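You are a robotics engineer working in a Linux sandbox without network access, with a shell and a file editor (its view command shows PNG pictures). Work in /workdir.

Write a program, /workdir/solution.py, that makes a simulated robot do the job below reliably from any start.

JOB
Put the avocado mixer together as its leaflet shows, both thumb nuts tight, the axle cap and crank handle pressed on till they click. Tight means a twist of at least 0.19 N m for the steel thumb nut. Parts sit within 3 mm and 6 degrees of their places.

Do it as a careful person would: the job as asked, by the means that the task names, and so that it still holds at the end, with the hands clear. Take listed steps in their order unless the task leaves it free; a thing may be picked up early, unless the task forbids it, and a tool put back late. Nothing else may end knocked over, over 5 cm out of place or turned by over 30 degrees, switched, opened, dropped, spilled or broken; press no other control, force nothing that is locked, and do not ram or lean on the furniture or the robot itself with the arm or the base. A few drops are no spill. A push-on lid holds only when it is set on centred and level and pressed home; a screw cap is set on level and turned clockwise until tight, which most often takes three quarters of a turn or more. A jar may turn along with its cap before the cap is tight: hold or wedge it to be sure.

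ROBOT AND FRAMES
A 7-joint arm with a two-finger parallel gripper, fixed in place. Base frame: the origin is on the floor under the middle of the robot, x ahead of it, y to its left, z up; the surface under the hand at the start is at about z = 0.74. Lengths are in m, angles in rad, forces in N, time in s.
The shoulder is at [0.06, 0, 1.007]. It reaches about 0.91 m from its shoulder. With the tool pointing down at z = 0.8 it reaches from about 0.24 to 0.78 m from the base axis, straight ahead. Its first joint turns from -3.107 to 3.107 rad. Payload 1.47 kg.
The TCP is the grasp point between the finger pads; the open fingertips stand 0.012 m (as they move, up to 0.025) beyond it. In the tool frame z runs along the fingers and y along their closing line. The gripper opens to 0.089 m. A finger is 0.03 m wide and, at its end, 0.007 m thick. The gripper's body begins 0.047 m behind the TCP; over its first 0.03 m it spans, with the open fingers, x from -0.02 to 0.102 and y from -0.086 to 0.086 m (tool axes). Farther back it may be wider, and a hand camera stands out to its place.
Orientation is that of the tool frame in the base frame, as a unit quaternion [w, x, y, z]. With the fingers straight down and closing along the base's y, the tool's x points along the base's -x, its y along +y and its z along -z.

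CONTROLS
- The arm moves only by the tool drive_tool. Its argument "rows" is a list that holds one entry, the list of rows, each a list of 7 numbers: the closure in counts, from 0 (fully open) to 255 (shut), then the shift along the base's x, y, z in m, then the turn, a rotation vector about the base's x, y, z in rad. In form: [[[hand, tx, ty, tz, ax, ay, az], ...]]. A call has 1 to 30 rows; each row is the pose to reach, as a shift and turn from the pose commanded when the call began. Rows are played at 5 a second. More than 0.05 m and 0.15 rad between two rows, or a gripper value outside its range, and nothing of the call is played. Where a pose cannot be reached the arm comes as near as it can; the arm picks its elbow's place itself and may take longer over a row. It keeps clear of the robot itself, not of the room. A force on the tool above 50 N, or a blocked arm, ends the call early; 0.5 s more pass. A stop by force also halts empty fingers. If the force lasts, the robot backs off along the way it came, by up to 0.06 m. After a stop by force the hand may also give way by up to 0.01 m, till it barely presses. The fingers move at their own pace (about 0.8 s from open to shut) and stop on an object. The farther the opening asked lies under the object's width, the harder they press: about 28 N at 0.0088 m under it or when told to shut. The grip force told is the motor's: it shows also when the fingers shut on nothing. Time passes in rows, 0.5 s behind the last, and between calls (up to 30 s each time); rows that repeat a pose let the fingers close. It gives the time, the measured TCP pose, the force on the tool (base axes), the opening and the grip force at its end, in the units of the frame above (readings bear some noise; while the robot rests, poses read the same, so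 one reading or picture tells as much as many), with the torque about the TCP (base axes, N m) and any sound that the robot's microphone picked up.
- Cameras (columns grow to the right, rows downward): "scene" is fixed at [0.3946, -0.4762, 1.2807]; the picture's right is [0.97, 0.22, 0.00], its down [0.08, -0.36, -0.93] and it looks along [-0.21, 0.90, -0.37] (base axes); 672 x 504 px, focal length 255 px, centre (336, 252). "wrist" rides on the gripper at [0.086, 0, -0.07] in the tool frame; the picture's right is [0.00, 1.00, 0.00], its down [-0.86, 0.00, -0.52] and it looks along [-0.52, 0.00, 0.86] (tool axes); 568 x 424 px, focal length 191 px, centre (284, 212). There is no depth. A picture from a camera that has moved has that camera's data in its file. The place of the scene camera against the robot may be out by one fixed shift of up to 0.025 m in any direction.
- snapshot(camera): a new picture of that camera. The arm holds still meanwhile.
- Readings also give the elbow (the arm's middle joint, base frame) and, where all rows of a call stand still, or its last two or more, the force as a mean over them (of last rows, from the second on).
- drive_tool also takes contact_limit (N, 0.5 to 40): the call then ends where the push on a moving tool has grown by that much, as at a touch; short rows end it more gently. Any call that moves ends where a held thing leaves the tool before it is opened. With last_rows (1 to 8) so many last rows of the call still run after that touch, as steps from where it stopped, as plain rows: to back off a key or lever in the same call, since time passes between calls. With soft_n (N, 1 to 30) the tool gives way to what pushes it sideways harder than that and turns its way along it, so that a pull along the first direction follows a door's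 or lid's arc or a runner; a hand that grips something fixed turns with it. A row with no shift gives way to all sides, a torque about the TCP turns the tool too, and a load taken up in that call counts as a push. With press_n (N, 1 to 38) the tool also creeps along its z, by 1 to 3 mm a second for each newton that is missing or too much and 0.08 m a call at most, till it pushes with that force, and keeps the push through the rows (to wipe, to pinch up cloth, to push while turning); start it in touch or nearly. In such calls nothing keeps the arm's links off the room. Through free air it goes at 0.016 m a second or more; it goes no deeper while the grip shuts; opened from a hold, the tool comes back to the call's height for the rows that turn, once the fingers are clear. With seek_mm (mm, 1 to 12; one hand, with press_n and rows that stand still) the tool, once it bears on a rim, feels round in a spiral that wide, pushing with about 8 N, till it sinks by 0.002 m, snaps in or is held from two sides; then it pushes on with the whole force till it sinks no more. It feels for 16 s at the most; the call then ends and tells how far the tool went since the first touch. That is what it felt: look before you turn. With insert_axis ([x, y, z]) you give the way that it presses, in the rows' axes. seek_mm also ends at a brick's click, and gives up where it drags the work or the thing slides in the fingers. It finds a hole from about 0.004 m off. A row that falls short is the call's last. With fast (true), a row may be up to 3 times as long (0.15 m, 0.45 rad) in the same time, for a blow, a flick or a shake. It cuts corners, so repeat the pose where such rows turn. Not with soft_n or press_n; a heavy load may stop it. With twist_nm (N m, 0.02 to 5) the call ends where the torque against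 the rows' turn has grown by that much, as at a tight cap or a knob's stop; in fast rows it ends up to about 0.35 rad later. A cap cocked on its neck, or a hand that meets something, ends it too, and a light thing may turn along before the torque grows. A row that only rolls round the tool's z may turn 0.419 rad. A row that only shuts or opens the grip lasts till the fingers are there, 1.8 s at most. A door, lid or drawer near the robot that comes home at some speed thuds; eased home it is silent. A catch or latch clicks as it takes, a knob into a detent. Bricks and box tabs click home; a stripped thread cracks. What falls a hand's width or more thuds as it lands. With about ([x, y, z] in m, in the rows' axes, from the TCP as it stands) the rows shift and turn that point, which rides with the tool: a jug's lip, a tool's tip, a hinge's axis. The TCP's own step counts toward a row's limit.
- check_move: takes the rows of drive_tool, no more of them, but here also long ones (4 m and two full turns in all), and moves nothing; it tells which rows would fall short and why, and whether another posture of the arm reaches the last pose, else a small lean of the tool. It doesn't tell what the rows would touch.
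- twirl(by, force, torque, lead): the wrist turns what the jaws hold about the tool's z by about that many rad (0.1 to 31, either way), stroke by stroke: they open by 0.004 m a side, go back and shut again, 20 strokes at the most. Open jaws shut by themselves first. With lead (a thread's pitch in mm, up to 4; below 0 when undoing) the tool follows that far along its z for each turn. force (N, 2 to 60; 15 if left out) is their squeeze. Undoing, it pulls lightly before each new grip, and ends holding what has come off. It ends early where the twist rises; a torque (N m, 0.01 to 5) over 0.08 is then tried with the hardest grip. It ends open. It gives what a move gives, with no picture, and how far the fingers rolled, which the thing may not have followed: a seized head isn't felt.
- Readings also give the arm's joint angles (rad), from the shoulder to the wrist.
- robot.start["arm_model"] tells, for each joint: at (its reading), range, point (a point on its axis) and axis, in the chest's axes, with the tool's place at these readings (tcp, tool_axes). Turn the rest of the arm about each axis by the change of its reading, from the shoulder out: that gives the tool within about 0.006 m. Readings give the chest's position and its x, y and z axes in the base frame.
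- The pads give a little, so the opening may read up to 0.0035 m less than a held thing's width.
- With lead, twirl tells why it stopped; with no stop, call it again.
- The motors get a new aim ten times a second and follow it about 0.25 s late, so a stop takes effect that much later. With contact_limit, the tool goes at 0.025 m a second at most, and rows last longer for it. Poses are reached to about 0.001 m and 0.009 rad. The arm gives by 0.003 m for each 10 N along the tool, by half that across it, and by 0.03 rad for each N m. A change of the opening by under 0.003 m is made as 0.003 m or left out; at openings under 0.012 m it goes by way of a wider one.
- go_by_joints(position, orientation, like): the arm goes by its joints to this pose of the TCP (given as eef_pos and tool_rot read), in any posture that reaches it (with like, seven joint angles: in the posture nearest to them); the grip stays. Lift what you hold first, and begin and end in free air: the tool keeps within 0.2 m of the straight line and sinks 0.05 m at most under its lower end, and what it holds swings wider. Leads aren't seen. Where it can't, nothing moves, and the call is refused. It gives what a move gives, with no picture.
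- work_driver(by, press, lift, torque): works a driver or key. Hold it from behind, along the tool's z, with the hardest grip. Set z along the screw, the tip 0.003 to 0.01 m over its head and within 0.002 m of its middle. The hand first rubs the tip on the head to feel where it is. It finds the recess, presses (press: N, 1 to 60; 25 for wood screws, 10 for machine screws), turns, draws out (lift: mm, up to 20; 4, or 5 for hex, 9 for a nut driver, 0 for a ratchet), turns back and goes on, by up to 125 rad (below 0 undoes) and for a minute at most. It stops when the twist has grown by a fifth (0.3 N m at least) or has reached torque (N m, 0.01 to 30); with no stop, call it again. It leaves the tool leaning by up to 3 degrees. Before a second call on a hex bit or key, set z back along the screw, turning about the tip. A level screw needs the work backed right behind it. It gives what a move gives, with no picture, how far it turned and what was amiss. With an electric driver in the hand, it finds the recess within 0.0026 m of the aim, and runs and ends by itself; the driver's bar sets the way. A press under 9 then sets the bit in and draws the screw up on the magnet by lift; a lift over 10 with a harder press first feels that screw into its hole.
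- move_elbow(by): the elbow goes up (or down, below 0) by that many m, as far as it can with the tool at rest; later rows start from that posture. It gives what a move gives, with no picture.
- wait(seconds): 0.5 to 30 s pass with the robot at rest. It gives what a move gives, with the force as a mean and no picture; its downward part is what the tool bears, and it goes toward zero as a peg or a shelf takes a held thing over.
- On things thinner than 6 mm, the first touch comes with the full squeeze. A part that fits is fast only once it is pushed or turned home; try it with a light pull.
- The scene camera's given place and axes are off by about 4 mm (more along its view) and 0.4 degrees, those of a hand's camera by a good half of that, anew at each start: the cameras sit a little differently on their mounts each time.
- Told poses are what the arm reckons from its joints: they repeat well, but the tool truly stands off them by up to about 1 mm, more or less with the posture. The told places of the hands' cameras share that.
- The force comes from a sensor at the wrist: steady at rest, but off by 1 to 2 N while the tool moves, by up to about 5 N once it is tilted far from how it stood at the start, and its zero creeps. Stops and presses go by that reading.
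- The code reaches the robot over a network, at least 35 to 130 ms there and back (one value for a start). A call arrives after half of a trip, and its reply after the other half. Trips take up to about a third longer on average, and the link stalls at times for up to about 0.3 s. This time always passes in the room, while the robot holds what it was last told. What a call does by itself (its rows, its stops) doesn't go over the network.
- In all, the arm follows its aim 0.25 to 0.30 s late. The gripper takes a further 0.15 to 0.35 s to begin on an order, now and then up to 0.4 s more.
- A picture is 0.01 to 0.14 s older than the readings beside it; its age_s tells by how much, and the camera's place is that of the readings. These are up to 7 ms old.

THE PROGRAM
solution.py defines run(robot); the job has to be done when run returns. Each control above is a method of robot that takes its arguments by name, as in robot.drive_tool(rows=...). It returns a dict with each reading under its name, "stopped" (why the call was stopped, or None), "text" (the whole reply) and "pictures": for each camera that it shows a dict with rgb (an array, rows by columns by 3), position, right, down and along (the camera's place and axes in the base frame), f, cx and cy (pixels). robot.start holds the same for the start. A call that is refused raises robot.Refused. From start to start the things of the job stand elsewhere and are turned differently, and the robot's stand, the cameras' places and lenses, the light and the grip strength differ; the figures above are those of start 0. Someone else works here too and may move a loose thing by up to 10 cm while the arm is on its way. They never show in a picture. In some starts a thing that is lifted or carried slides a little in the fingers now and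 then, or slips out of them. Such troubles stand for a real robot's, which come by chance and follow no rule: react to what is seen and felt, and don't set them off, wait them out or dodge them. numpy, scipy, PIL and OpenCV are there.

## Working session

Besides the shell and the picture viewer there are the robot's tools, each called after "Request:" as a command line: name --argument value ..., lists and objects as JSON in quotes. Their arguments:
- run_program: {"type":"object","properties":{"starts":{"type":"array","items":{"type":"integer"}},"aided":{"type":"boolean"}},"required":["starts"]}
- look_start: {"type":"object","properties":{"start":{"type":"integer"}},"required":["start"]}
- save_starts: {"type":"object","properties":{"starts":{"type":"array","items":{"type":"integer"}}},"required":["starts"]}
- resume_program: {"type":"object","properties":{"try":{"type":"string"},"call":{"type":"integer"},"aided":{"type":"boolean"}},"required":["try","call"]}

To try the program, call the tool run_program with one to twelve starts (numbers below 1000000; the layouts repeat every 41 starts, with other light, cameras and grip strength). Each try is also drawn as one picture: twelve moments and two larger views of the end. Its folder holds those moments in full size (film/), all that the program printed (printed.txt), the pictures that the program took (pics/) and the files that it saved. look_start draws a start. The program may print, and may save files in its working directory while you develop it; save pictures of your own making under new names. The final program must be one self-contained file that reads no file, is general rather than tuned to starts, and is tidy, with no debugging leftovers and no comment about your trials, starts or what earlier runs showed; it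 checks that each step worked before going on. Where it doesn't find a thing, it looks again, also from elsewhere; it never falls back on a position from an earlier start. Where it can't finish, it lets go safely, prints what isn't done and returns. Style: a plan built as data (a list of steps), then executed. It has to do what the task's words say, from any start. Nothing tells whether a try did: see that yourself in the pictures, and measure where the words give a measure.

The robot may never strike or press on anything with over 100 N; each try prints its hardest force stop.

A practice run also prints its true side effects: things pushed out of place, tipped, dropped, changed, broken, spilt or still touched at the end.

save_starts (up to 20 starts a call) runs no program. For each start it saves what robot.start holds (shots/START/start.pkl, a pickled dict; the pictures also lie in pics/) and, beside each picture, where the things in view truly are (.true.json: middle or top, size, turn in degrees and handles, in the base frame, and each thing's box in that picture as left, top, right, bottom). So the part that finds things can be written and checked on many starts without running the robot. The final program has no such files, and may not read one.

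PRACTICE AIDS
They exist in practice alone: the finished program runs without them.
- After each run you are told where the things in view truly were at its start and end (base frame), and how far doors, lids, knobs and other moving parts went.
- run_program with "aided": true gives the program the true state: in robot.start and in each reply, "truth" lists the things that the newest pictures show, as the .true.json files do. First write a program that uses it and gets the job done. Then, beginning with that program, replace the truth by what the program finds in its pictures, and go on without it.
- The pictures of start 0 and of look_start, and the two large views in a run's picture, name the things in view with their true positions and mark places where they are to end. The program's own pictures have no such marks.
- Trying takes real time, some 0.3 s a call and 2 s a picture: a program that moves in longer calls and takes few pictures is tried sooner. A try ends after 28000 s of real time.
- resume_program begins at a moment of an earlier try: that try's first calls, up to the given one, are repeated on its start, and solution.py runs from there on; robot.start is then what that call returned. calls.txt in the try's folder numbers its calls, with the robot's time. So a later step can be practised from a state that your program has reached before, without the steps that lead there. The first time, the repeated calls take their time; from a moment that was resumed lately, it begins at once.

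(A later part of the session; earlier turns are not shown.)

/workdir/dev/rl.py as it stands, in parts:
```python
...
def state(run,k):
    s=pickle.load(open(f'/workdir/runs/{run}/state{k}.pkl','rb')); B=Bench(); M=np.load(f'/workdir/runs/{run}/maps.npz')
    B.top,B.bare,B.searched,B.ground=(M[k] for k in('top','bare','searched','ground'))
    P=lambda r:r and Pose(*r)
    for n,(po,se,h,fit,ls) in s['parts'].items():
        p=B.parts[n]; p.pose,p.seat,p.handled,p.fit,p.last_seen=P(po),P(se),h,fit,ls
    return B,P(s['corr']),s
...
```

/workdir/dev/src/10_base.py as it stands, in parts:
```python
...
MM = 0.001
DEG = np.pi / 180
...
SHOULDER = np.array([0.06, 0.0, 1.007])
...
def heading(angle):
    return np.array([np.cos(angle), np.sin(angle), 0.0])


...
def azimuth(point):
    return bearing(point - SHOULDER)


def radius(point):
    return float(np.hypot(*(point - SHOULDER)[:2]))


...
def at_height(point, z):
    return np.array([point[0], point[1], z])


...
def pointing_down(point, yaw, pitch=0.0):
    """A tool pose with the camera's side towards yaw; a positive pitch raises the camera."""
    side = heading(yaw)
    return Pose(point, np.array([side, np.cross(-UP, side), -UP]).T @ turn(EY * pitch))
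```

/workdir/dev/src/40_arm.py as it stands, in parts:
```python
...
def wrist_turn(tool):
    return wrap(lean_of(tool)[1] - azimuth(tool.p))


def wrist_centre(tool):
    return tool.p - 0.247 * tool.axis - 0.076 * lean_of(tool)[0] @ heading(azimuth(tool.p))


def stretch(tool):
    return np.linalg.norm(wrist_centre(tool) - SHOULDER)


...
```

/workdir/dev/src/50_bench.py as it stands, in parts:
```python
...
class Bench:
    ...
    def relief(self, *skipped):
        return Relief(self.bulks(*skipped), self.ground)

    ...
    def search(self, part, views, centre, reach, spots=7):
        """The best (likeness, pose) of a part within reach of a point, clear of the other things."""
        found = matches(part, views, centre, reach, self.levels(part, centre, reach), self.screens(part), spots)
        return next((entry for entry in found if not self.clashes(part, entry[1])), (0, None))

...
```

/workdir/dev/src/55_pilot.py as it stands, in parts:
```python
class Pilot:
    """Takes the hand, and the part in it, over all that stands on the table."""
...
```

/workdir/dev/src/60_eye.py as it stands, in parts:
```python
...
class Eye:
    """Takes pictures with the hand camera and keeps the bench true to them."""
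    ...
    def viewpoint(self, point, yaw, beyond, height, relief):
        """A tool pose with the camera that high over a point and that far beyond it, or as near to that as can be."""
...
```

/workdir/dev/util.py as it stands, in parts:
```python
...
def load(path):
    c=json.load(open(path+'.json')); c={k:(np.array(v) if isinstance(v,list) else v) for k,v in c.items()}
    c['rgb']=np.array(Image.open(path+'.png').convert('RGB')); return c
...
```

```bash
cd /workdir/dev; cat src/30_vision.py src/35_finder.py
```

```text
# ---------------------------------------------------------------- pictures and fitting

def ramp(values, none, full):
    return np.clip((values - none) / (full - none), 0, 1)


def colour_maps(rgb):
    """How much each pixel looks like each of the colours that matter, with the blue table as the standard."""
    r, g, b = np.log(rgb + 6).transpose(2, 0, 1)
    x, y, light = r - g, b - g, np.maximum(np.maximum(r, g), b)
    bluish = (x - y < -0.28) & (x - y > -0.7) & (y > 0.1) & (b > np.log(80))
    if bluish.mean() > 0.02:
        x, y = x - np.median(x[bluish]) - 0.2, y - np.median(y[bluish]) + 0.27
    light = light - (np.median(light[bluish]) if bluish.mean() > 0.02 else np.log(160))
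    warm = x - y
    green = ramp(x, -0.08, -0.18) * ramp(y, 0.12, 0.03)
    plain = ramp(warm, -0.34, -0.22) * (1 - green)
    maps = {
        "table": ramp(warm, -0.22, -0.32) * ramp(warm, -0.78, -0.66) * ramp(light, -0.85, -0.6) * ramp(y, 0.06, 0.14),
        "green": green,
        "blue": ramp(warm, -0.62, -0.8),
        "yellow": ramp(y, -0.2, -0.4) * ramp(x, -0.15, -0.05) * ramp(x, 0.5, 0.35),
        "red": ramp(x, 0.2, 0.45) * ramp(y, -0.3, -0.1),
        "brown": ramp(x, 0.03, 0.15) * ramp(x, 0.9, 0.6) * ramp(y, -0.45, -0.3) * ramp(light, 0.05, -0.15),
        "black": ramp(light - 1.2 * warm, 0.05, -0.2) * ramp(light, -0.1, -0.25) * ramp(np.abs(warm + 0.27), 0.38, 0.25),
        "steel": plain * ramp(warm, 0.15, 0.06) * ramp(light, -0.7, -0.45),
        "cream": plain * ramp(warm, 0.45, 0.3) * ramp(light, -0.5, -0.25),
        "wood": ramp(warm, -0.02, 0.1) * ramp(warm, 0.75, 0.55) * ramp(light, -0.6, -0.35) * (1 - green),
    }
    return {name: (255 * share).astype(np.uint8) for name, share in maps.items()}


class View:
    """A picture with its camera's pose (x right, y down, z ahead) and the things that may hide others in it."""

    def __init__(self, picture, correction=Pose(), screens=()):
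        self.told = Pose(picture["position"], np.array([picture[key] for key in ("right", "down", "along")]).T)
        self.told.R = Rotation.from_matrix(self.told.R).as_matrix()
        self.pose = self.told @ correction
        self.f = picture["f"]
        self.centre = np.array([picture["cx"], picture["cy"]]) - 0.5
        self.smooth = cv2.GaussianBlur(np.asarray(picture["rgb"])[..., :3].astype(np.float32), (0, 0), 0.6)
        self.colours = colour_maps(self.smooth)
        self.clear = 1 - self.outline(screens)
        self.clear[[0, -1]] = self.clear[:, [0, -1]] = 0

    def pixels(self, points):
        local = (points - self.pose.p) @ self.pose.R
        return self.centre + self.f * local[..., :2] / np.maximum(local[..., 2:], 1e-3)

    def outline(self, things):
        """The pixels that these shapes cover in their poses."""
        mask = np.zeros(self.smooth.shape[:2], np.uint8)
        for shape, pose in things:
            for block in shape.blocks:
                corners = self.pixels(pose(np.vstack([block.low, block.high]))).clip(-2000, 2000)
                cv2.fillConvexPoly(mask, cv2.convexHull(np.round(16 * corners).astype(np.int32)), 1, shift=4)
        return mask

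    def sample(self, pixels, image=None):
        image = self.smooth if image is None else image
        rows = np.asarray(pixels, np.float32).reshape(len(pixels), -1, 2)
        values = cv2.remap(image, rows, None, cv2.INTER_LINEAR, borderMode=cv2.BORDER_REPLICATE)
        return values.reshape(pixels.shape[:-1] + image.shape[2:])

    def open_to(self, points, others=()):
        """Whether each point lies in the picture with nothing known in front of it."""
        seen = self.sample(self.pixels(points), self.clear) > 0
        for shape, pose in others:
            back = pose.inverse()
            seen &= ~shape.hides(back(points), back(self.pose.p), 0.3 * MM)
        return seen

    def edges(self, shape, pose, others=()):
        """A shape's visible edge points (its own frame), their normals in the picture and their weights."""
        points, tangents, weights = shape.edges(pose.inverse()(self.pose.p))
        if not len(points):
            return points, points[:, :2], weights
        world = pose(points)
        steps = self.pixels(world + 0.1 * MM * tangents @ pose.R.T) - self.pixels(world)
        lengths = np.linalg.norm(steps, axis=1)
        weights = weights * np.minimum(1, lengths * shape.spacing / (0.1 * MM) / 1.5)
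        seen = self.open_to(world, others) & (lengths > 1e-3)
        return points[seen], (steps[seen] / lengths[seen, None])[:, ::-1] * (1, -1), weights[seen]

    def contrast(self, pixels, normals):
        """How clearly an edge with these normals passes through these pixels, from 0 to 1."""
        along = normals[..., ::-1] * (1, -1)
        across, lengthwise = (np.linalg.norm(self.sample(pixels + step) - self.sample(pixels - step), axis=-1)
                              for step in (0.8 * normals, 0.8 * along))
        strength = np.maximum(across - lengthwise, 0)
        return strength / (strength + 18)

    def nearest_edges(self, pixels, normals, reach):
        """The distance along each normal to the likeliest edge, and how much it can be trusted."""
        offsets = np.arange(-reach - 1, reach + 1.01, 0.5)
        line = pixels[:, None] + offsets[:, None] * normals[:, None]
        along = 0.8 * (normals[:, ::-1] * (1, -1))[:, None]
        profile = (self.sample(line) + self.sample(line + along) + self.sample(line - along)) / 3
        slope = np.linalg.norm(profile[:, 2:] - profile[:, :-2], axis=-1)
        before, middle, after = slope[:, :-2], slope[:, 1:-1], slope[:, 2:]
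        worth = np.sqrt(middle) * np.exp(-0.5 * (offsets[2:-2] / (0.7 * reach)) ** 2)
        best = np.argmax(np.where((middle >= before) & (middle > after), worth, 0), 1)
        before, middle, after = (row[np.arange(len(best)), best] for row in (before, middle, after))
        peak = (middle >= before) & (middle > after)
        fine = 0.25 * (before - after) / np.minimum(before - 2 * middle + after, -1e-6)
        return offsets[2:-2][best] + fine.clip(-0.25, 0.25), peak * middle ** 2 / (middle ** 2 + 12 ** 2)


def agreement(shape, pose, views, others=(), shifts=None):
    """How well a shape's edges lie on those of the pictures, for the pose or for each shift of it."""
    moves = np.zeros((1, 3)) if shifts is None else shifts
    total, count = np.zeros(len(moves)), 1e-9
    for view in views:
        points, normals, weights = view.edges(shape, pose, others)
        if len(points):
            total += view.contrast(view.pixels(pose(points) + moves[:, None]), normals) @ weights
            count += weights.sum()
    return total[0] / count if shifts is None else total / count


def pulls(view, shape, pose, others, reach):
    """For each visible edge point: its place, the pixels it gains per metre, the pixels it lacks, and its weight."""
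    points, normals, weights = view.edges(shape, pose, others)
    world = pose(points)
    if not len(points):
        return world, world, weights, weights
    pixels = view.pixels(world)
    gaps, trust = view.nearest_edges(pixels, normals, reach)
    rates = np.stack([((view.pixels(world + 1e-5 * e) - pixels) * normals).sum(1) / 1e-5 for e in np.eye(3)], 1)
    return world, rates, gaps, trust * weights


def robust_step(equations, gone, reach):
    """The step that closes the gaps, held back towards the first guess and heedless of strays."""
    rows, gaps, trust = (np.concatenate(column) for column in zip(*equations))
    step = np.zeros(len(gone))
    for _ in range(4):
        weights = trust / (1 + ((gaps - rows @ step) / (0.35 * reach)) ** 2)
        step = np.linalg.solve(rows.T * weights @ rows + np.eye(len(gone)), rows.T @ (weights * gaps) - gone)
    return step


def refine(shape, pose, views, spread, others=(), pivot=None, axes=np.eye(3), reaches=(4, 3, 2, 1.5, 1.5)):
    """Pulls a pose onto the pictures' edges. spread: how far it may shift along (mm) and turn about (deg) the axes."""
    pivot = shape.middle if pivot is None else pivot
    basis = np.kron(np.eye(2), axes) * spread * np.repeat([MM, DEG], 3)
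    gone = np.zeros(6)
    for reach in reaches:
        centre = pose(pivot)
        equations = []
        for view in views:
            world, rates, gaps, trust = pulls(view, shape, pose, others, reach)
            equations.append((np.hstack([rates, np.cross(world - centre, rates)]) @ basis, gaps, trust))
        step = robust_step(equations, gone, reach)
        gone += step
        move = basis @ step
        pose = pose.turned(move[3:], centre).shifted(move[:3])
    return pose


def calibrate(things, views):
    """The camera's offset from its told place, by things whose poses are known roughly.
    things lists (shape, pose, spread), with the spread as in refine."""
    spreads = np.concatenate([np.repeat([2.5 * MM, 0.004], 3)] + [spread * np.repeat([MM, DEG], 3) for *_, spread in things])
    poses, gone = [pose for _, pose, _ in things], np.zeros(len(spreads))
    for reach in (6, 5, 4, 3, 2, 2, 1.5, 1.5):
        equations = []
        for view, (k, (shape, *_)) in itertools.product(views, enumerate(things)):
            world, rates, gaps, trust = pulls(view, shape, poses[k], (), reach)
            rows = np.zeros((len(world), len(spreads)))
            rows[:, :6] = np.hstack([-rates @ view.pose.R, -np.cross(world - view.pose.p, rates) @ view.pose.R])
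            rows[:, 6 * k + 6:6 * k + 12] = np.hstack([rates, np.cross(world - poses[k].p, rates)])
            equations.append((rows * spreads, gaps, trust))
        step = robust_step(equations, gone, reach)
        gone += step
        poses = [pose.turned(move[3:]).shifted(move[:3]) for pose, move in zip(poses, (step * spreads).reshape(-1, 6)[1:])]
        correction = Pose((gone * spreads)[:3], turn((gone * spreads)[3:6]))
        for view in views:
            view.pose = view.told @ correction
    return correction


def grid(reach, step, first=EX, second=EY):
    """Shifts on a square grid within a circle."""
    ticks = np.arange(-int(reach / step), int(reach / step) + 1) * step
    a, b = (part.ravel() for part in np.meshgrid(ticks, ticks))
    inside = np.hypot(a, b) <= reach + 1e-9
    return a[inside, None] * first + b[inside, None] * second


def slide(shape, poses, views, shifts, others=()):
    """The best of these poses under all these shifts."""
    scores = np.array([agreement(shape, pose, views, others, shifts) for pose in poses])
    i, j = np.unravel_index(np.argmax(scores), scores.shape)
    return poses[i].shifted(shifts[j])


# ---------------------------------------------------------------- finding parts

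class Chart:
    """A square grid of cells over the table; the first index runs along x."""

    def __init__(self, centre, reach, step):
        self.step, self.side = step, 2 * int(reach / step) + 1
        self.corner = flat(centre) - step * (self.side // 2) * (EX + EY)

    def cells(self, points):
        return np.round((points[..., :2] - self.corner[:2]) / self.step).clip(0, self.side - 1).astype(np.int32)

    def places(self):
        ticks = np.arange(self.side, dtype=np.float32) * self.step
        return self.corner.astype(np.float32) + np.stack(np.meshgrid(ticks, ticks, 0, indexing="ij"), -1)[:, :, 0]

    def around(self, centre, reach):
        mask = np.zeros((self.side, self.side), np.uint8)
        return cv2.circle(mask, self.cells(centre)[::-1].tolist(), round(reach / self.step), 1, -1) > 0

    def read(self, layer, points):
        cells = self.cells(points)
        return layer[cells[..., 0], cells[..., 1]]

    def project(self, view, image, z):
        """An image of a view as it falls on the level z."""
        lens = np.array([[view.f, 0, view.centre[0]], [0, view.f, view.centre[1]], [0, 0, 1]])
        plane = np.array([EY * self.step, EX * self.step, at_height(self.corner, z) - view.pose.p]).T
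        return cv2.warpPerspective(image, lens @ view.pose.R.T @ plane, (self.side, self.side),
                                   flags=cv2.INTER_LINEAR | cv2.WARP_INVERSE_MAP)

    def nearness(self, view):
        """A weight for each cell that grows with the size at which the view shows it."""
        rays = self.places() + (UP * TABLE - view.pose.p).astype(np.float32)
        return (rays @ view.pose.axis.astype(np.float32) > 0) / np.square(rays).sum(-1)

    def shares(self, views, colour, levels):
        """For each level, how much the views that see a cell show that colour there."""
        sums = np.zeros((len(levels), self.side, self.side, 2), np.float32)
        for view in views:
            weight = self.nearness(view)[..., None]
            image = np.dstack([view.colours[colour] * view.clear, 255 * view.clear])
            for layer, z in zip(sums, levels):
                layer += weight * self.project(view, image, z)
        return sums[..., 0] / (sums[..., 1] + 1e-3)


WORLD = Chart(SHOULDER, 0.98, 2 * MM)


def probes(shape, rotation, step):
    """For a shape that lies so turned on the level zero: its pose, points inside it and points just beside it."""
    corners = shape.corners @ rotation.T
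    low, high = corners.min(0), corners.max(0)
    ticks = [np.arange(low[i] - 3 * step, high[i] + 3 * step, step / 2) for i in (0, 1)]
    levels = low[2] + np.arange(1, np.clip(round((high[2] - low[2]) / step), 1, 14) + 1) * step - step / 2
    lattice = np.stack(np.meshgrid(*ticks, levels, indexing="ij"), -1)
    distance = shape.distance(lattice.reshape(-1, 3) @ rotation).reshape(lattice.shape[:-1])
    beside = (distance > 0.8 * step) & (distance < 2.2 * step) & (distance.min(2, keepdims=True) > 0.8 * step)
    inside = lattice[distance < max(-0.3 * step, distance.min() / 2)]
    anchor = at_height(inside[np.argmin(np.linalg.norm(inside - np.median(inside, 0), axis=1))], low[2])
    chance = np.random.default_rng(0)
    return Pose(-anchor, rotation), *(chance.permutation(points)[:60] - anchor for points in (inside, lattice[beside]))


def guesses(part, views, centre, reach, levels):
    """Rough poses of a part within reach of a point, the likeliest first, by where the views show its colour.
    levels holds, for each height at which it may rest, the cells of the world where it may."""
    step = float(np.clip(part.shape.size / 14, 2 * MM if reach < 0.05 else 3 * MM, 6 * MM))
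    layouts = [probes(part.shape, lying(*rest), step) for rest in part.rests]
    everything = np.vstack([points for _, *both in layouts for points in both])
    chart = Chart(centre, reach + np.hypot(*everything[:, :2].T).max() + 3 * step, step)
    depth = int((everything[:, 2].max() + max(levels) - min(levels)) / step) + 2
    volume = chart.shares(views, part.colour, min(levels) + step * (np.arange(depth) + 0.5))
    places = chart.places()
    searched = {level: chart.around(centre, reach) & WORLD.read(cells, places) for level, cells in levels.items()}
    found = []
    for (rest, inside, beside), level in itertools.product(layouts, levels):
        lift = round((level - min(levels)) / step)
        axial = inside[np.argmin(np.hypot(*inside[:, :2].T))]
        cells = np.flatnonzero(searched[level] & (volume[lift + int(axial[2] / step)] > 0.25))
        spots = places.reshape(-1, 3)[cells]
        span = FULL if 0.1 < rest.tilt < 3 else part.period if part.period > HEX else 1e-3
        for yaw in np.arange(0, span if len(cells) else 0, min(20 * DEG, 2 * step / part.shape.size)):
            scores = 0
            for sign, points in ((1, inside), (-1, beside)):
                i, j, k = np.round(points @ turn(UP * yaw).T / step - (0, 0, 0.5)).astype(int).T
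                scores += sign * volume.ravel()[cells[:, None] + ((k + lift) * chart.side + i) * chart.side + j].mean(1)
            for _ in range(5):
                best = np.argmax(scores)
                found.append((float(scores[best]), upright(at_height(spots[best], level), yaw) @ rest))
                scores[np.linalg.norm(spots - spots[best], axis=1) < 0.02] = -1
    return sorted((entry for entry in found if entry[0] > 0.1), key=lambda entry: -entry[0])


def alike(part, a, b, distance, angle):
    """Whether two poses of a part are about the same, its symmetry aside."""
    between = a.inverse() @ b
    return (np.linalg.norm(a(part.shape.middle) - b(part.shape.middle)) < distance and between.tilt < angle
            and (part.period <= HEX or abs(wrap(between.yaw, part.period)) < angle))


def distinct(part, ranked, spots):
    """The best guesses at so many spots, with two at the most for each way of lying there."""
    groups = []
    for score, pose in ranked:
        group = next((group for group in groups if alike(part, pose, group[0], 0.9 * part.shape.size + 5 * MM, FULL)), None)
        if group is None and len(groups) < spots and score > 0.5 * ranked[0][0]:
            groups.append([pose])
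        elif group and score > 0.3 * ranked[0][0]:
            kin = [other for other in group if np.allclose(other.R[2], pose.R[2])]
            if len(kin) < 2 and not any(alike(part, pose, other, 0.4 * part.shape.size, 50 * DEG) for other in kin):
                group.append(pose)
    return [pose for group in groups for pose in group]


def best_views(views, point, count):
    seeing = [view for view in views if view.open_to(point[None])[0]]
    return sorted(seeing, key=lambda view: np.linalg.norm(view.pose.p - point))[:count]


def filling(part, pose, views):
    """How much more of the part's colour, and less of the table's, the views show within its outline than round it."""
    sums = np.full((2, 3), 1e-9)
    for view in views:
        inside = view.outline([(part.shape, pose)])
        width = max(2, round(5 * MM * view.f / np.linalg.norm(pose.p - view.pose.p)))
        for row, mask in zip(sums, (inside, cv2.dilate(inside, np.ones((2 * width + 1,) * 2, np.uint8)) - inside)):
            shown = (mask & view.clear) > 0
            row += view.colours[part.colour][shown].sum(), view.colours["table"][shown].sum(), 255 * shown.sum()
    own, table = sums[0, :2] / sums[0, 2] - sums[1, :2] / sums[1, 2]
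    return float(np.sqrt(max(own, 0) * (0.35 + 0.65 * max(-table, 0))))


def likeness(part, pose, views, others):
    """How well a pose fits the views in edges and colour; parts are more often found the way they come."""
    usual = abs(pose.tilt - np.hypot(*part.rests[0]) * DEG) < 10 * DEG
    return agreement(part.shape, pose, views, others) * filling(part, pose, views) * (1 if usual else 0.93)


def settle(part, pose, views, others):
    """Pulls a rough pose of a resting part onto the edges."""
    lean = 8 if 0.1 < pose.tilt < 3 else 2 if part.period == FULL else 0.01
    spin = 12 if part.period > HEX or lean == 8 else 0.01
    reach = min(0.4 * part.shape.size, 0.4 * part.shape.height + 3 * MM, 32 * MM)
    pose = slide(part.shape, [pose], views, grid(reach, min(reach / 4, 3 * MM)), others)
    return refine(part.shape, pose, views, (4, 4, min(lean, 1), lean, lean, spin), others, reaches=(4, 3, 2, 1.5))


def lying(roll, pitch):
    return turn(EY * pitch * DEG) @ turn(EX * roll * DEG)


def best_phase(part, pose, views, others):
    """Turns a hexagonal part to where its corners show, and slides or turns a bar to where its holes do."""
    if part.period == HEX:
        turns = [pose.turned(pose.axis * angle * DEG) for angle in range(-30, 30, 5)]
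        return slide(part.shape, turns, views, grid(0.6 * MM, 0.3 * MM), others)
    if part.period == FULL and part.shape.size > 0.1:
        shifts = np.arange(-40, 40, 0.7)[:, None] * MM * pose.R[:, 0]
        return slide(part.shape, [pose, pose.turned(pose.axis * HALF)], views, shifts, others)
    return pose


def measure(part, pose, views, others, levels):
    """The exact pose of a resting part; one that seems to stand flat is taken to do so."""
    shape, spin = part.shape, 5 if part.period else 0.01
    pose = refine(shape, pose, views, (2, 2, 2, 5, 5, spin), others, axes=pose.R)
    pose = best_phase(part, pose, views, others)
    pose = refine(shape, pose, views, (1, 1, 1, 3, 3, spin), others, axes=pose.R, reaches=(2, 1.5, 1.5))
    if abs(pose.axis[2]) < np.cos(8 * DEG):
        return pose
    level = pose.turned(turn_vector(turn_between(pose.axis, UP * np.sign(pose.axis[2]))), pose(shape.middle))
    lowest = level(shape.corners)[:, 2].min()
    level = level.shifted(UP * (min(levels, key=lambda z: abs(z - lowest)) - lowest))
    level = refine(shape, level, views, (2, 2, 0.001, 0.001, 0.001, spin), others, reaches=(2, 1.5, 1.5))
    return level if agreement(shape, level, views, others) > 0.9 * agreement(shape, pose, views, others) else pose


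def matches(part, views, centre, reach, levels, others, spots):
    """Poses of a part that fit the views, as (likeness, pose), the best first."""
    found = []
    for pose in distinct(part, guesses(part, views, centre, reach, levels), spots):
        chosen = best_views(views, pose(part.shape.middle), 3)
        if chosen:
            pose = settle(part, pose, chosen, nearby(others, pose.p))
            found.append((likeness(part, pose, chosen, nearby(others, pose.p)), pose))
    return sorted(found, key=lambda entry: -entry[0])


def nearby(things, point):
    return [(shape, pose) for shape, pose in things if np.linalg.norm(pose(shape.middle) - point) < shape.size + 0.06]
```

```bash
cd /workdir/dev; cat build.py sm.py rl.py ed.py; ls; ls ../runs | tail -30; cat src/*dev* 2>/dev/null | head -80
```

```text
import glob,sys,os,re
os.chdir('/workdir/dev')
src=''.join(open(f).read() for f in sorted(glob.glob('src/*.py')))
if '--final' in sys.argv:
    out=''.join(re.sub(r'  #F$','',l.rstrip('\n'))+'\n' for l in src.splitlines(True) if not l.rstrip().endswith('#D'))
else:
    out=''.join(l for l in src.splitlines(True) if not l.rstrip().endswith('#F'))+'\n\n'+open('devrun.py').read()+'\n'+'\n'.join(a if '=' in a else open(a).read() for a in sys.argv[1:])+'\n'
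compile(out,'solution.py','exec')
open('../solution.py','w').write(out)
# compact summary of a run's logs: python sm.py 022 [starts]
import sys,glob,re
import numpy as np
for d in sorted(glob.glob(f'/workdir/runs/{sys.argv[1]}_start*'),key=lambda d:int(d.split('start')[1])):
    if len(sys.argv)>2 and d.split('start')[1] not in sys.argv[2:]: continue
    L=open(d+'/log.txt').read().split('\n'); print('#####',d.split('/')[-1]); head='prep'; shown=None; n=0; gaps=0
    for i,l in enumerate(L):
        s=l.strip(); show=False
        if s.startswith('=='): head=' '.join(s.split()[1:-2]); gaps=0; n=0
        if s.startswith('gap'): gaps+=1; show=gaps>1 or (L[i+1].strip().split() or [''])[0] in('gap','twist','seek')
        if s.startswith(('TROUBLE','seek','tighten','not at','twist','NOTE')) or (s.startswith('>>') and 'out of reach, approached as far as the arm can row 1' not in s and 'heard snap' not in s): show=True
        if s.startswith('calibration') and 'missing []' not in s: show=True
        if s.startswith('press') and not L[i+1].strip().startswith(('press','>>')): show=True
        m=re.search(r'ERR \[([^\]]*)\]',s)
        if m and np.abs([float(x) for x in m.group(1).split()]).max()>2.6: show=True
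        if s.startswith('located') and float(s.split('fit ')[1][:4])<.36: show=True
        if s.startswith('stand jump') and float(s.split()[2])>2 and head!='prep': show=True
        if s.startswith('plan') and 'pitch' in s and abs(float(s.split('pitch ')[1].split()[0]))>20: show=True
        if s.startswith('seated?'):
            a,b=map(float,s.split()[1:3]); show=a<.33 or b>1.1*a or float(s.split()[-1])>3.5
        if s.startswith('hold'):
            a,b=map(float,s.split()[1:3]); show=a<.3 or b>1.15*a
        if show:
            n+=1
            if n>12: continue
            if shown!=head: print(' ['+head+']'); shown=head
            print('   ',re.sub(r'\s+',' ',s)[:125])
# helpers for looking at a run's pictures: pic(run,n) is the n-th snapshot (p-number in the log)
from tf import *
def files(run): return [f[:-4] for f in sorted(glob.glob(f'/workdir/runs/{run}/pics/*wrist.png'),key=lambda f:int(f.split('/')[-1].split('_')[0]))]
def state(run,k):
    s=pickle.load(open(f'/workdir/runs/{run}/state{k}.pkl','rb')); B=Bench(); M=np.load(f'/workdir/runs/{run}/maps.npz')
    B.top,B.bare,B.searched,B.ground=(M[k] for k in('top','bare','searched','ground'))
    P=lambda r:r and Pose(*r)
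    for n,(po,se,h,fit,ls) in s['parts'].items():
        p=B.parts[n]; p.pose,p.seat,p.handled,p.fit,p.last_seen=P(po),P(se),h,fit,ls
    return B,P(s['corr']),s
def view(run,n,corr=Pose(),op=.03,extra=(),first=0):
    fs=files(run); p=load(fs[n-first-(0 if fs[0].split('/')[-1].startswith('000') else 1)]); t=View(p).told@MOUNT.inverse()
    v=View(p,corr,[(hand_shape(op),t),*extra]); v.tool=t; return v
def room_pic(B,extra=()):
    im=np.zeros(B.top.shape+(3,),np.uint8); im[B.top]=(70,70,70); im[B.bare]=(90,120,200); im[B.ground>TABLE+.001]=(200,120,60); im[B.ground>TABLE+.03]=(255,60,60)
    im[covered(B.bulks())>0]=(60,200,60)
    for r in (.25,.64,.7,.8): cv2.circle(im,WORLD.cells(SHOULDER)[::-1].tolist(),int(r/WORLD.step),(255,255,255),1)
    return im[420:,420:][::-1,::-1]
def sub(f,a,b,n=1):
    f='/workdir/dev/'+(f if '.' in f else [g for g in __import__('glob').glob('src/*.py',root_dir='/workdir/dev') if f in g][0])
    s=open(f).read(); assert s.count(a)>=1,(f,a); assert n==0 or s.count(a)==1,('many',f,a); open(f,'w').write(s.replace(a,b))
def between(f,a,b,new):
    f='/workdir/dev/'+(f if '.' in f else [g for g in __import__('glob').glob('src/*.py',root_dir='/workdir/dev') if f in g][0])
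    s=open(f).read(); i=s.index(a); j=s.index(b,i+1) if b else len(s); open(f,'w').write(s[:i]+new+s[j:])
build.py
cal0.pkl
d1.py
d2.py
devrun.py
dimfit.py
ed.py
fd.py
lay.py
leaf.py
m1.py
motion0.py
rl.py
sm.py
src
t1.py
t_b.py
t_inner.py
t_mech.py
t_survey.py
tb.py
tf.py
tp.py
util.py
v1.py
v2.py
v3.py
v4.py
v5.py
v6.py
v7.py
v8.py
v9.py
009_start16
009_start2
009_start3
009_start4
009_start5
009_start8
010_start0
011_start0
012_start0
013_start0
014_start0
015_start0
016_start0
017_start0
018_start0
019_start0
019_start1
019_start2
019_start6
020_start0
021_start0
022_start1
022_start10
022_start2
022_start3
022_start4
022_start5
022_start7
022_start8
023_start8
```

```bash
cd /workdir/runs; ls 022_start8; grep -n "TROUBLE" 022_start8/log.txt | head -20; sed -n 105,135p 022_start8/calls.txt | cut -c1-260
```

```text
calls.txt
film
film.png
log.txt
maps.npz
pics
printed.txt
shots.pkl
solution.py
state0.pkl
state1.pkl
state2.pkl
state3.pkl
55:  TROUBLE the arm did not get there (out of reach)
58:  TROUBLE the arm did not get there (out of reach)
61:  TROUBLE the arm did not get there (out of reach)
64:  TROUBLE the arm did not get there (out of reach)
67:  TROUBLE the arm did not get there (out of reach)
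105 222.8 s drive_tool
106 222.8 s snapshot
107 226.4 s drive_tool
108 226.5 s snapshot
109 233.0 s drive_tool
110 234.9 s drive_tool
111 237.4 s drive_tool
112 239.2 s move_elbow
113 239.3 s snapshot
114 245.2 s drive_tool
115 246.4 s drive_tool
116 249.4 s drive_tool
117 251.0 s move_elbow
118 251.1 s snapshot
119 255.8 s drive_tool
120 257.7 s drive_tool
121 260.2 s drive_tool
122 261.8 s move_elbow
123 261.9 s snapshot
124 267.7 s drive_tool
125 268.9 s drive_tool
126 271.9 s drive_tool
127 273.5 s move_elbow
128 273.6 s snapshot
129 278.7 s drive_tool
130 280.6 s drive_tool
131 283.5 s drive_tool
```

```bash
cd /workdir/runs; sed -n 46,70p 022_start8/log.txt | cut -c1-330; cat ../dev/devrun.py; grep -n ">>" 022_start3/log.txt | head -8 | cut -c1-330;  grep -n ">>" 022_start5/log.txt | head -8 | cut -c1-330
```

```text
   hold 0.66 0.66 [-0.  -1.1  1.2] [-0.  -1.1  1.3] [-0.1 -0.4 -0. ] [-0.2 -0.5  0. ]
   in hand c97 p31 ERR [ 1.8 -0.1  0.7] tilt 0/0
   stand stayed? 0.53 of 0.55
   gap 0.3 [0.8 0.2] [0.2 0.4 0.9] clicks 0
   stand jump 0.3 fit 0.58
   seated? 0.79 0.79 [-0.4 -0.  -0.4] [-0.4 -0.  -0.3] tilt 0.1
   seat c106 p33 ERR [1.1 0.5 0.5] tilt 0/0 stand ERR [ 0.6  1.4 -0. ] tilt 0/0 dyaw 0.5
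== 3 gear deck call 106 t=223 cpu=36
     >> 109 out of reach, approached as far as the arm can row 18 (row 18: the arm would meet the robot's body; short by 0.004 m and 0.052 rad)
  TROUBLE the arm did not get there (out of reach)
     >> 112 out of reach, approached as far as the arm can row 1
     >> 114 out of reach, approached as far as the arm can row 22 (row 22: the arm would meet the robot's body; short by 0.004 m and 0.07 rad)
  TROUBLE the arm did not get there (out of reach)
     >> 115 out of reach, approached as far as the arm can row 3 (row 3: the arm would meet the robot's body; short by 0.006 m and 0.0 rad)
     >> 119 out of reach, approached as far as the arm can row 17 (row 17: the arm would meet the robot's body; short by 0.004 m and 0.052 rad)
  TROUBLE the arm did not get there (out of reach)
     >> 122 out of reach, approached as far as the arm can row 1
     >> 124 out of reach, approached as far as the arm can row 22 (row 22: the arm would meet the robot's body; short by 0.004 m and 0.07 rad)
  TROUBLE the arm did not get there (out of reach)
     >> 125 out of reach, approached as far as the arm can row 3 (row 3: the arm would meet the robot's body; short by 0.007 m and 0.0 rad)
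     >> 129 out of reach, approached as far as the arm can row 18 (row 18: the arm would meet the robot's body; short by 0.004 m and 0.052 rad)
  TROUBLE the arm did not get there (out of reach)
import pickle,os,time,sys
import re
SEEN={'text','time_s','eef_pos','tool_rot','wrist_force','ft_torque','gripper_width','gripper_force','joint angles','elbow',"joints allow a turn about the tool's z of",'chest position','chest axes','truth','pictures','taken','mean force'}
SHOTS=open('shots.pkl','wb')
STOP=None
LOG=open('log.txt','w',buffering=1)
DEV={'calls':0,'truth':[],'t':0,'robot':None}
TN={'stand':'mixer stand','bowl':'mixer bowl','paddle':'mashing paddle','bushing':'brass bushing','first sleeve':'spacer sleeve','second sleeve':'spacer sleeve','first nut':'steel thumb nut','second nut':'steel thumb nut','cap':'axle cap','handle':'crank handle'}
def log(*a):
    print(*a,file=LOG)
    if 'TROUBLE' in str(a[0]): print('[%s c%d]'%(DEV.get('part'),DEV['calls']),*[str(x)[:90] for x in a])
def _wrap(robot):
    for name in ('drive_tool','snapshot','wait','move_elbow','twirl','check_move'):
        def f(*a,_f=getattr(robot,name),_n=name,**k):
            DEV['calls']+=1; r=_f(*a,**k); DEV['t']=r.get('time_s',DEV['t'])
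            if _n=='snapshot': DEV['truth']=r.get('truth',[]); DEV['pics']=DEV.get('pics',0)+1
            if _n=='snapshot': pickle.dump((DEV['pics'],DEV['calls'],DEV['truth']),SHOTS); SHOTS.flush()
            for key in r:
                if key not in SEEN and not key.startswith('stopped'): log('     >>',DEV['calls'],key,str(r[key])[:100])
            if r.get('stopped') and not any(w in r['stopped'] for w in('as much as was asked','torque grew')): log('     >>',DEV['calls'],r['stopped'][:160])
            return r
        setattr(robot,name,f)
def dev_err(part,pose):
    tr=[t for t in DEV['truth'] if t['name']==TN.get(part.name,part.name)]
    if not tr or pose is None: return ''
    c=pose(part.shape.corners); c=(c.min(0)+c.max(0))/2
    t=min(tr,key=lambda t:np.linalg.norm(c-t['centre']))
    return 'ERR %s tilt %.0f/%s'%(((c-t['centre'])/MM).round(1),pose.tilt/DEG,t.get('tilt'))+(' dyaw %.1f'%(wrap(pose.yaw-t['yaw']*DEG,part.period)/DEG) if part.period else '')
def _after(cls,name,fn):
    old=getattr(cls,name)
    def f(self,*a,**k):
        r=old(self,*a,**k); fn(self,r,*a); return r
    setattr(cls,name,f)
_after(Eye,'locate',lambda s,r,p:log('   located c%d p%d'%(DEV['calls'],DEV['pics']),p.middle.round(3),'r %.2f fit %.2f'%(radius(p.middle),p.fit),dev_err(p,p.pose)))
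_after(Eye,'check_hold',lambda s,r:log('   in hand c%d p%d'%(DEV['calls'],DEV['pics']),dev_err(s.pilot.part,s.arm.here@s.pilot.hold)))
_after(Eye,'seated',lambda s,r,p,seat,v,*_:log('   seat c%d p%d'%(DEV['calls'],DEV['pics']),dev_err(p,seat),'stand',dev_err(s.bench.stand,s.bench.stand.pose)))
_after(Eye,'calibrate',lambda s,r:log('calibration',(s.correction.p/MM).round(2),(turn_vector(s.correction.R)/MM).round(1),'missing',[p.name for p in s.bench.parts.values() if not p.pose]))
def _raw(p): return p and (p.p,p.R)
def _pose(r): return r and Pose(*r)
def dev_step(F,left):
    DEV['part']=left[0].part; B=F.bench; k=len(PLAN)-len(left)
    log('== %d %s call %d t=%.0f cpu=%.0f'%(k,left[0].part,DEV['calls'],DEV['t'],time.process_time()))
    if 'maps' not in DEV: DEV['maps']=1; np.savez_compressed('maps.npz',top=B.top,bare=B.bare,searched=B.searched,ground=B.ground)
    pickle.dump(dict(k=k,calls=DEV['calls'],pics=DEV.get('pics',0),t=DEV['t'],corr=_raw(F.eye.correction),direction=F.eye.direction,closure=F.arm.closure,aim=_raw(F.arm.aim),
        parts={n:(_raw(p.pose),_raw(p.seat),p.handled,p.fit,p.last_seen) for n,p in B.parts.items()}),open(f'state{k}.pkl','wb'))
    if STOP is not None and k>=STOP: raise SystemExit
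def dev_resume(F,left):
    robot=F.arm.robot; _wrap(robot)
    if robot.start['time_s']<1: return False
    import glob
    S=[(pickle.load(open(f,'rb')),f) for f in sorted(glob.glob('/workdir/runs/*/state*.pkl'),key=os.path.getmtime) if int(f.split('/')[3][:3])>17]
    S=[(s,f) for s,f in S if abs(s['t']-robot.start['time_s'])<.35 and np.linalg.norm(s['aim'][0]-F.arm.here.p)<.004]
    s,f=S[-1]; B=F.bench; M=np.load(os.path.dirname(f)+'/maps.npz')
    B.top,B.bare,B.searched,B.ground=(M[k] for k in('top','bare','searched','ground'))
    for n,(po,se,h,fit,ls) in s['parts'].items():
        p=B.parts[n]; p.pose,p.seat,p.handled,p.fit,p.last_seen=_pose(po),_pose(se),h,fit,ls
    F.eye.correction,F.eye.direction,F.arm.closure,F.arm.aim=_pose(s['corr']),s['direction'],s['closure'],_pose(s['aim'])
    DEV.update(calls=s['calls'],pics=s['pics'],t=s['t']); del left[:s['k']]; log('resumed',f); return True
def dev_end(F):
    import resource
    print('t=%.0f calls=%d cpu=%.0f mem=%dM'%(DEV['t'],DEV['calls'],time.process_time(),resource.getrusage(0).ru_maxrss/1024))
1:     >> 12 out of reach, approached as far as the arm can row 1
2:     >> 15 out of reach, approached as far as the arm can row 1
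3:     >> 30 out of reach, approached as far as the arm can row 1
6:     >> 33 out of reach, approached as far as the arm can row 1
35:     >> 82 out of reach, approached as far as the arm can row 1
62:     >> 124 the tool went since the first touch [0.002, -0.0002, -0.0537]
63:     >> 124 stopped in row 5: it sank and bears again, or is held from two sides; the commanded pose is now the measured one
70:     >> 133 out of reach, approached as far as the arm can row 1
1:     >> 5 out of reach, approached as far as the arm can row 1
2:     >> 14 out of reach, approached as far as the arm can row 1
3:     >> 29 out of reach, approached as far as the arm can row 1
4:     >> 32 out of reach, approached as far as the arm can row 1
7:     >> 35 out of reach, approached as far as the arm can row 1
8:     >> 38 out of reach, approached as far as the arm can row 1
13:     >> 51 out of reach, approached as far as the arm can row 1
85:     >> 173 out of reach, approached as far as the arm can row 22 (row 22: joint 2, 4 at its end (1 is at the shoulder); short by 0.004 m and 0.07 rad)
```

```bash
cd /workdir/dev; cat > /tmp/q.py <<'E'
from rl import *
B,corr,s=state('022_start8',3)
d=B.parts['gear deck']; print(d.middle, radius(d.middle), azimuth(d.middle)/DEG)
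class A: pass
e=Eye.__new__(Eye); e.bench=B; e.pilot=Pilot(None,B)
pt=at_height(d.middle,.752); rel=B.relief()
for way in (1,-1):
  for bey in (.055,0):
    t=e.viewpoint(pt,azimuth(pt)+way*35*DEG,bey,.125,rel)
    print(way,bey,t.p.round(3),'r %.3f'%radius(t.p),'stretch %.3f'%stretch(t),'lean %.0f'%(180-t.tilt/DEG),'roll %.0f'%(wrist_turn(t)/DEG), 'wc r %.3f'%radius(wrist_centre(t)))
import pickle
S=pickle.load(open('/workdir/runs/023_start8/scan.pkl','rb')); print(type(S), len(S)); print(list(S.items())[:3] if isinstance(S,dict) else S[:3])
E
python - < /tmp/q.py; cat t_inner.py; grep -n ">>" ../runs/022_start3/log.txt | grep -v "can row 1$" | head -8 | cut -c1-250
```

```text
[0.31786767 0.14252321 0.74481647] 0.29463299056677894 28.92938589159025
1 0.055 [0.304 0.115 0.807] r 0.270 stretch 0.199 lean 0 roll 39 wc r 0.194
1 0 [0.275 0.055 0.782] r 0.222 stretch 0.146 lean 42 roll 50 wc r 0.125
-1 0.055 [0.287 0.146 0.807] r 0.270 stretch 0.199 lean 0 roll -39 wc r 0.194
-1 0 [0.221 0.153 0.792] r 0.222 stretch 0.141 lean 42 roll -50 wc r 0.125
<class 'list'> 200
[(0.7853981633974483, 0.77, 0, 0, 'would fall short: row 24, 25, 26, 27, 28 (row 24: joint 4 at its end (1 is at the shoulder); short by 0.012 m and 0.0 rad; no clear posture reaches the last pose from here; it does with the tool turned by [-0.262, 0.0, 0.0] rad about the base axes)'), (0.7853981633974483, 0.77, 0, -45, 'every row is in reach'), (0.7853981633974483, 0.77, 0, -20, 'every row is in reach')]
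def run(robot):
    arm=Arm(robot); az=45*DEG
    arm.unwind(); arm.follow(arc(arm.aim,pointing_down(at_height(SHOULDER+.42*heading(az),1.04),az))); arm.raise_elbow()
    out=[]
    for az in (45*DEG,5*DEG):
      for z in (.77,.84,.93,1.04,1.12):
        for roll in (0,60,120,-90):
            for pitch in (0,-45,-20,20,45):
                rs=np.arange(.44,.11,-.012); P=[pointing_down(at_height(SHOULDER+r*heading(az),z),az+roll*DEG,pitch*DEG) for r in rs]
                rows=[[0,*map(float,p.p-arm.aim.p),*map(float,turn_vector(p.R@arm.aim.R.T))] for p in P]
                try: r=robot.check_move(rows=[rows])
                except robot.Refused as e: log('refused',e); continue
                if len(out)<2: log(r['text'])
                out.append((az,z,roll,pitch,r['text']))
    pickle.dump(out,open('scan.pkl','wb'))
62:     >> 124 the tool went since the first touch [0.002, -0.0002, -0.0537]
63:     >> 124 stopped in row 5: it sank and bears again, or is held from two sides; the commanded pose is now the measured one
144:     >> 251 out of reach, approached as far as the arm can row 9 (row 9: the arm would meet the robot's body; short by 0.004 m and 0.017 rad)
146:     >> 253 out of reach, approached as far as the arm can row 1 (row 1: the arm would meet the robot's body; short by 0.019 m and 0.0 rad)
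148:     >> 255 out of reach, approached as far as the arm can row 1 (row 1: the arm would meet the robot's body; short by 0.018 m and 0.0 rad)
150:     >> 257 out of reach, approached as far as the arm can row 1 (row 1: the arm would meet the robot's body; short by 0.019 m and 0.0 rad)
152:     >> 259 out of reach, approached as far as the arm can row 1 (row 1: the arm would meet the robot's body; short by 0.018 m and 0.0 rad)
```

```bash
cd /workdir/dev; cat > /tmp/q.py <<'E'
from rl import *
import pickle,re
S=pickle.load(open('/workdir/runs/023_start8/scan.pkl','rb'))
rs=np.arange(.44,.11,-.012)
rows={}
for az,z,roll,pitch,t in S:
    m=re.search(r'fall short: row (\d+)',t)
    k=int(m.group(1))-1 if m else None
    if k is None: s='     -      '
    else:
        P=pointing_down(at_height(SHOULDER+rs[k]*heading(az),z),az+roll*DEG,pitch*DEG)
        s='%3.0f/%3.0f/%3.0f%s'%(rs[k]/MM,stretch(P)/MM,(wrist_centre(P)-SHOULDER)@heading(az)/MM,'b' if 'body' in t else 'j')
    rows.setdefault((round(az/DEG),z,roll),[]).append((pitch,s))
for k,v in rows.items():
    if k[0]==45 or k[1]<.8: print(k,' | '.join(s for p,s in sorted(v)))
E
python - < /tmp/q.py
```

```text
(45, 0.77, 0)      -       |      -       | 164/ 89/ 88j | 188/ 45/ 32b | 272/124/ 44b
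(45, 0.77, 60) 128/219/145b | 128/122/ 95b | 164/ 89/ 88j | 200/111/ 83b | 152/167/ -6b
(45, 0.77, 120) 164/167/  6b | 200/111/ 83j | 164/ 89/ 88j | 128/122/ 95b | 128/219/145b
(45, 0.77, -90) 140/196/ 64b | 152/114/ 76b | 188/112/112b | 164/122/ 88b | 128/193/ 52b
(45, 0.84, 0)      -       |      -       | 128/ 95/ 52j | 236/ 89/ 80j | 284/ 72/ 56b
(45, 0.84, 60) 116/212/133b |      -       | 128/ 95/ 52j | 176/106/ 59j | 152/143/ -6b
(45, 0.84, 120) 152/143/ -6b | 152/ 95/ 35j | 128/ 95/ 52j | 116/137/ 83b | 116/212/133b
(45, 0.84, -90) 128/182/ 52b | 140/124/ 64b | 140/102/ 64b | 140/124/ 64b | 116/179/ 40b
(45, 0.93, 0)      -       |      -       | 128/178/ 52b | 164/129/  8b | 320/102/ 92b
(45, 0.93, 60) 116/243/133b | 116/202/ 83b | 116/175/ 40b | 140/161/ 23b | 152/158/ -6b
(45, 0.93, 120) 164/158/  6b | 140/161/ 23b | 140/182/ 64b | 116/202/ 83b | 116/243/133b
(45, 0.93, -90) 116/204/ 40b | 152/192/ 76b | 152/186/ 76b | 152/192/ 76b | 128/207/ 52b
(45, 1.04, 0)      -       |      -       |      -       |      -       | 188/159/-40j
(45, 1.04, 60)      -       |      -       |      -       |      -       |      -      
(45, 1.04, 120) 116/233/-42b |      -       |      -       |      -       |      -      
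(45, 1.04, -90)      -       |      -       |      -       |      -       | 128/276/ 52b
(45, 1.12, 0) 440/657/561j |      -       |      -       |      -       |      -      
(45, 1.12, 60)      -       |      -       |      -       |      -       |      -      
(45, 1.12, 120)      -       |      -       |      -       |      -       |      -      
(45, 1.12, -90)      -       |      -       |      -       |      -       |      -      
(5, 0.77, 0)      -       |      -       | 164/ 89/ 88j | 188/ 45/ 32b | 272/124/ 44b
(5, 0.77, 60) 128/219/145b | 128/122/ 95b | 164/ 89/ 88j | 212/120/ 95b | 164/167/  6b
(5, 0.77, 120) 164/167/  6b | 200/111/ 83b | 164/ 89/ 88j | 128/122/ 95b | 128/219/145b
(5, 0.77, -90) 140/196/ 64b | 164/122/ 88b | 188/112/112b | 164/122/ 88b | 140/196/ 64b
```

```bash
cd /workdir/runs; for s in 1 2 3 4 5 7 8 10; do echo "#### $s"; grep -n -B3 -A2 "slipped\|left the tool" 022_start$s/log.txt | cut -c1-200 | head -24; done
```

```text
#### 1
75-     >> 182 out of reach, approached as far as the arm can row 1
76-     >> 185 out of reach, approached as far as the arm can row 1
77-     >> 188 out of reach, approached as far as the arm can row 1
78:     >> 190 stopped in row 11: the held thing left the tool; the commanded pose is now the measured one
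79:  TROUBLE it slipped out of the fingers
80-     >> 196 out of reach, approached as far as the arm can row 1
81-   search paddle 0.08 False
#### 2
124-   there? 0.52 of 0.52, fit 0.56 [0.  0.8 0. ]
125-   picked w 15.6 [ 0.1  0.  -0.1] [-0.1 -0.4  0.3]
126-     >> 230 heard thud
127:     >> 230 stopped in row 10: the held thing left the tool; the commanded pose is now the measured one
128-     >> 231 heard thud
129:  TROUBLE it slipped out of the fingers
130-     >> 236 out of reach, approached as far as the arm can row 1
131-     >> 245 out of reach, approached as far as the arm can row 1
#### 3
#### 4
#### 5
219-     >> 377 out of reach, approached as far as the arm can row 1
220-   there? 0.86 of 0.86, fit 0.83 [0. 0. 0.]
221-   picked w 34.0 [0.4 0.  0.1] [-0.3  0.3  0.1]
222:     >> 381 stopped in row 6: the held thing left the tool; the commanded pose is now the measured one
223:  TROUBLE it slipped out of the fingers
224-     >> 385 out of reach, approached as far as the arm can row 1
225-   search top plate 0.62 False
#### 7
#### 8
#### 10
```

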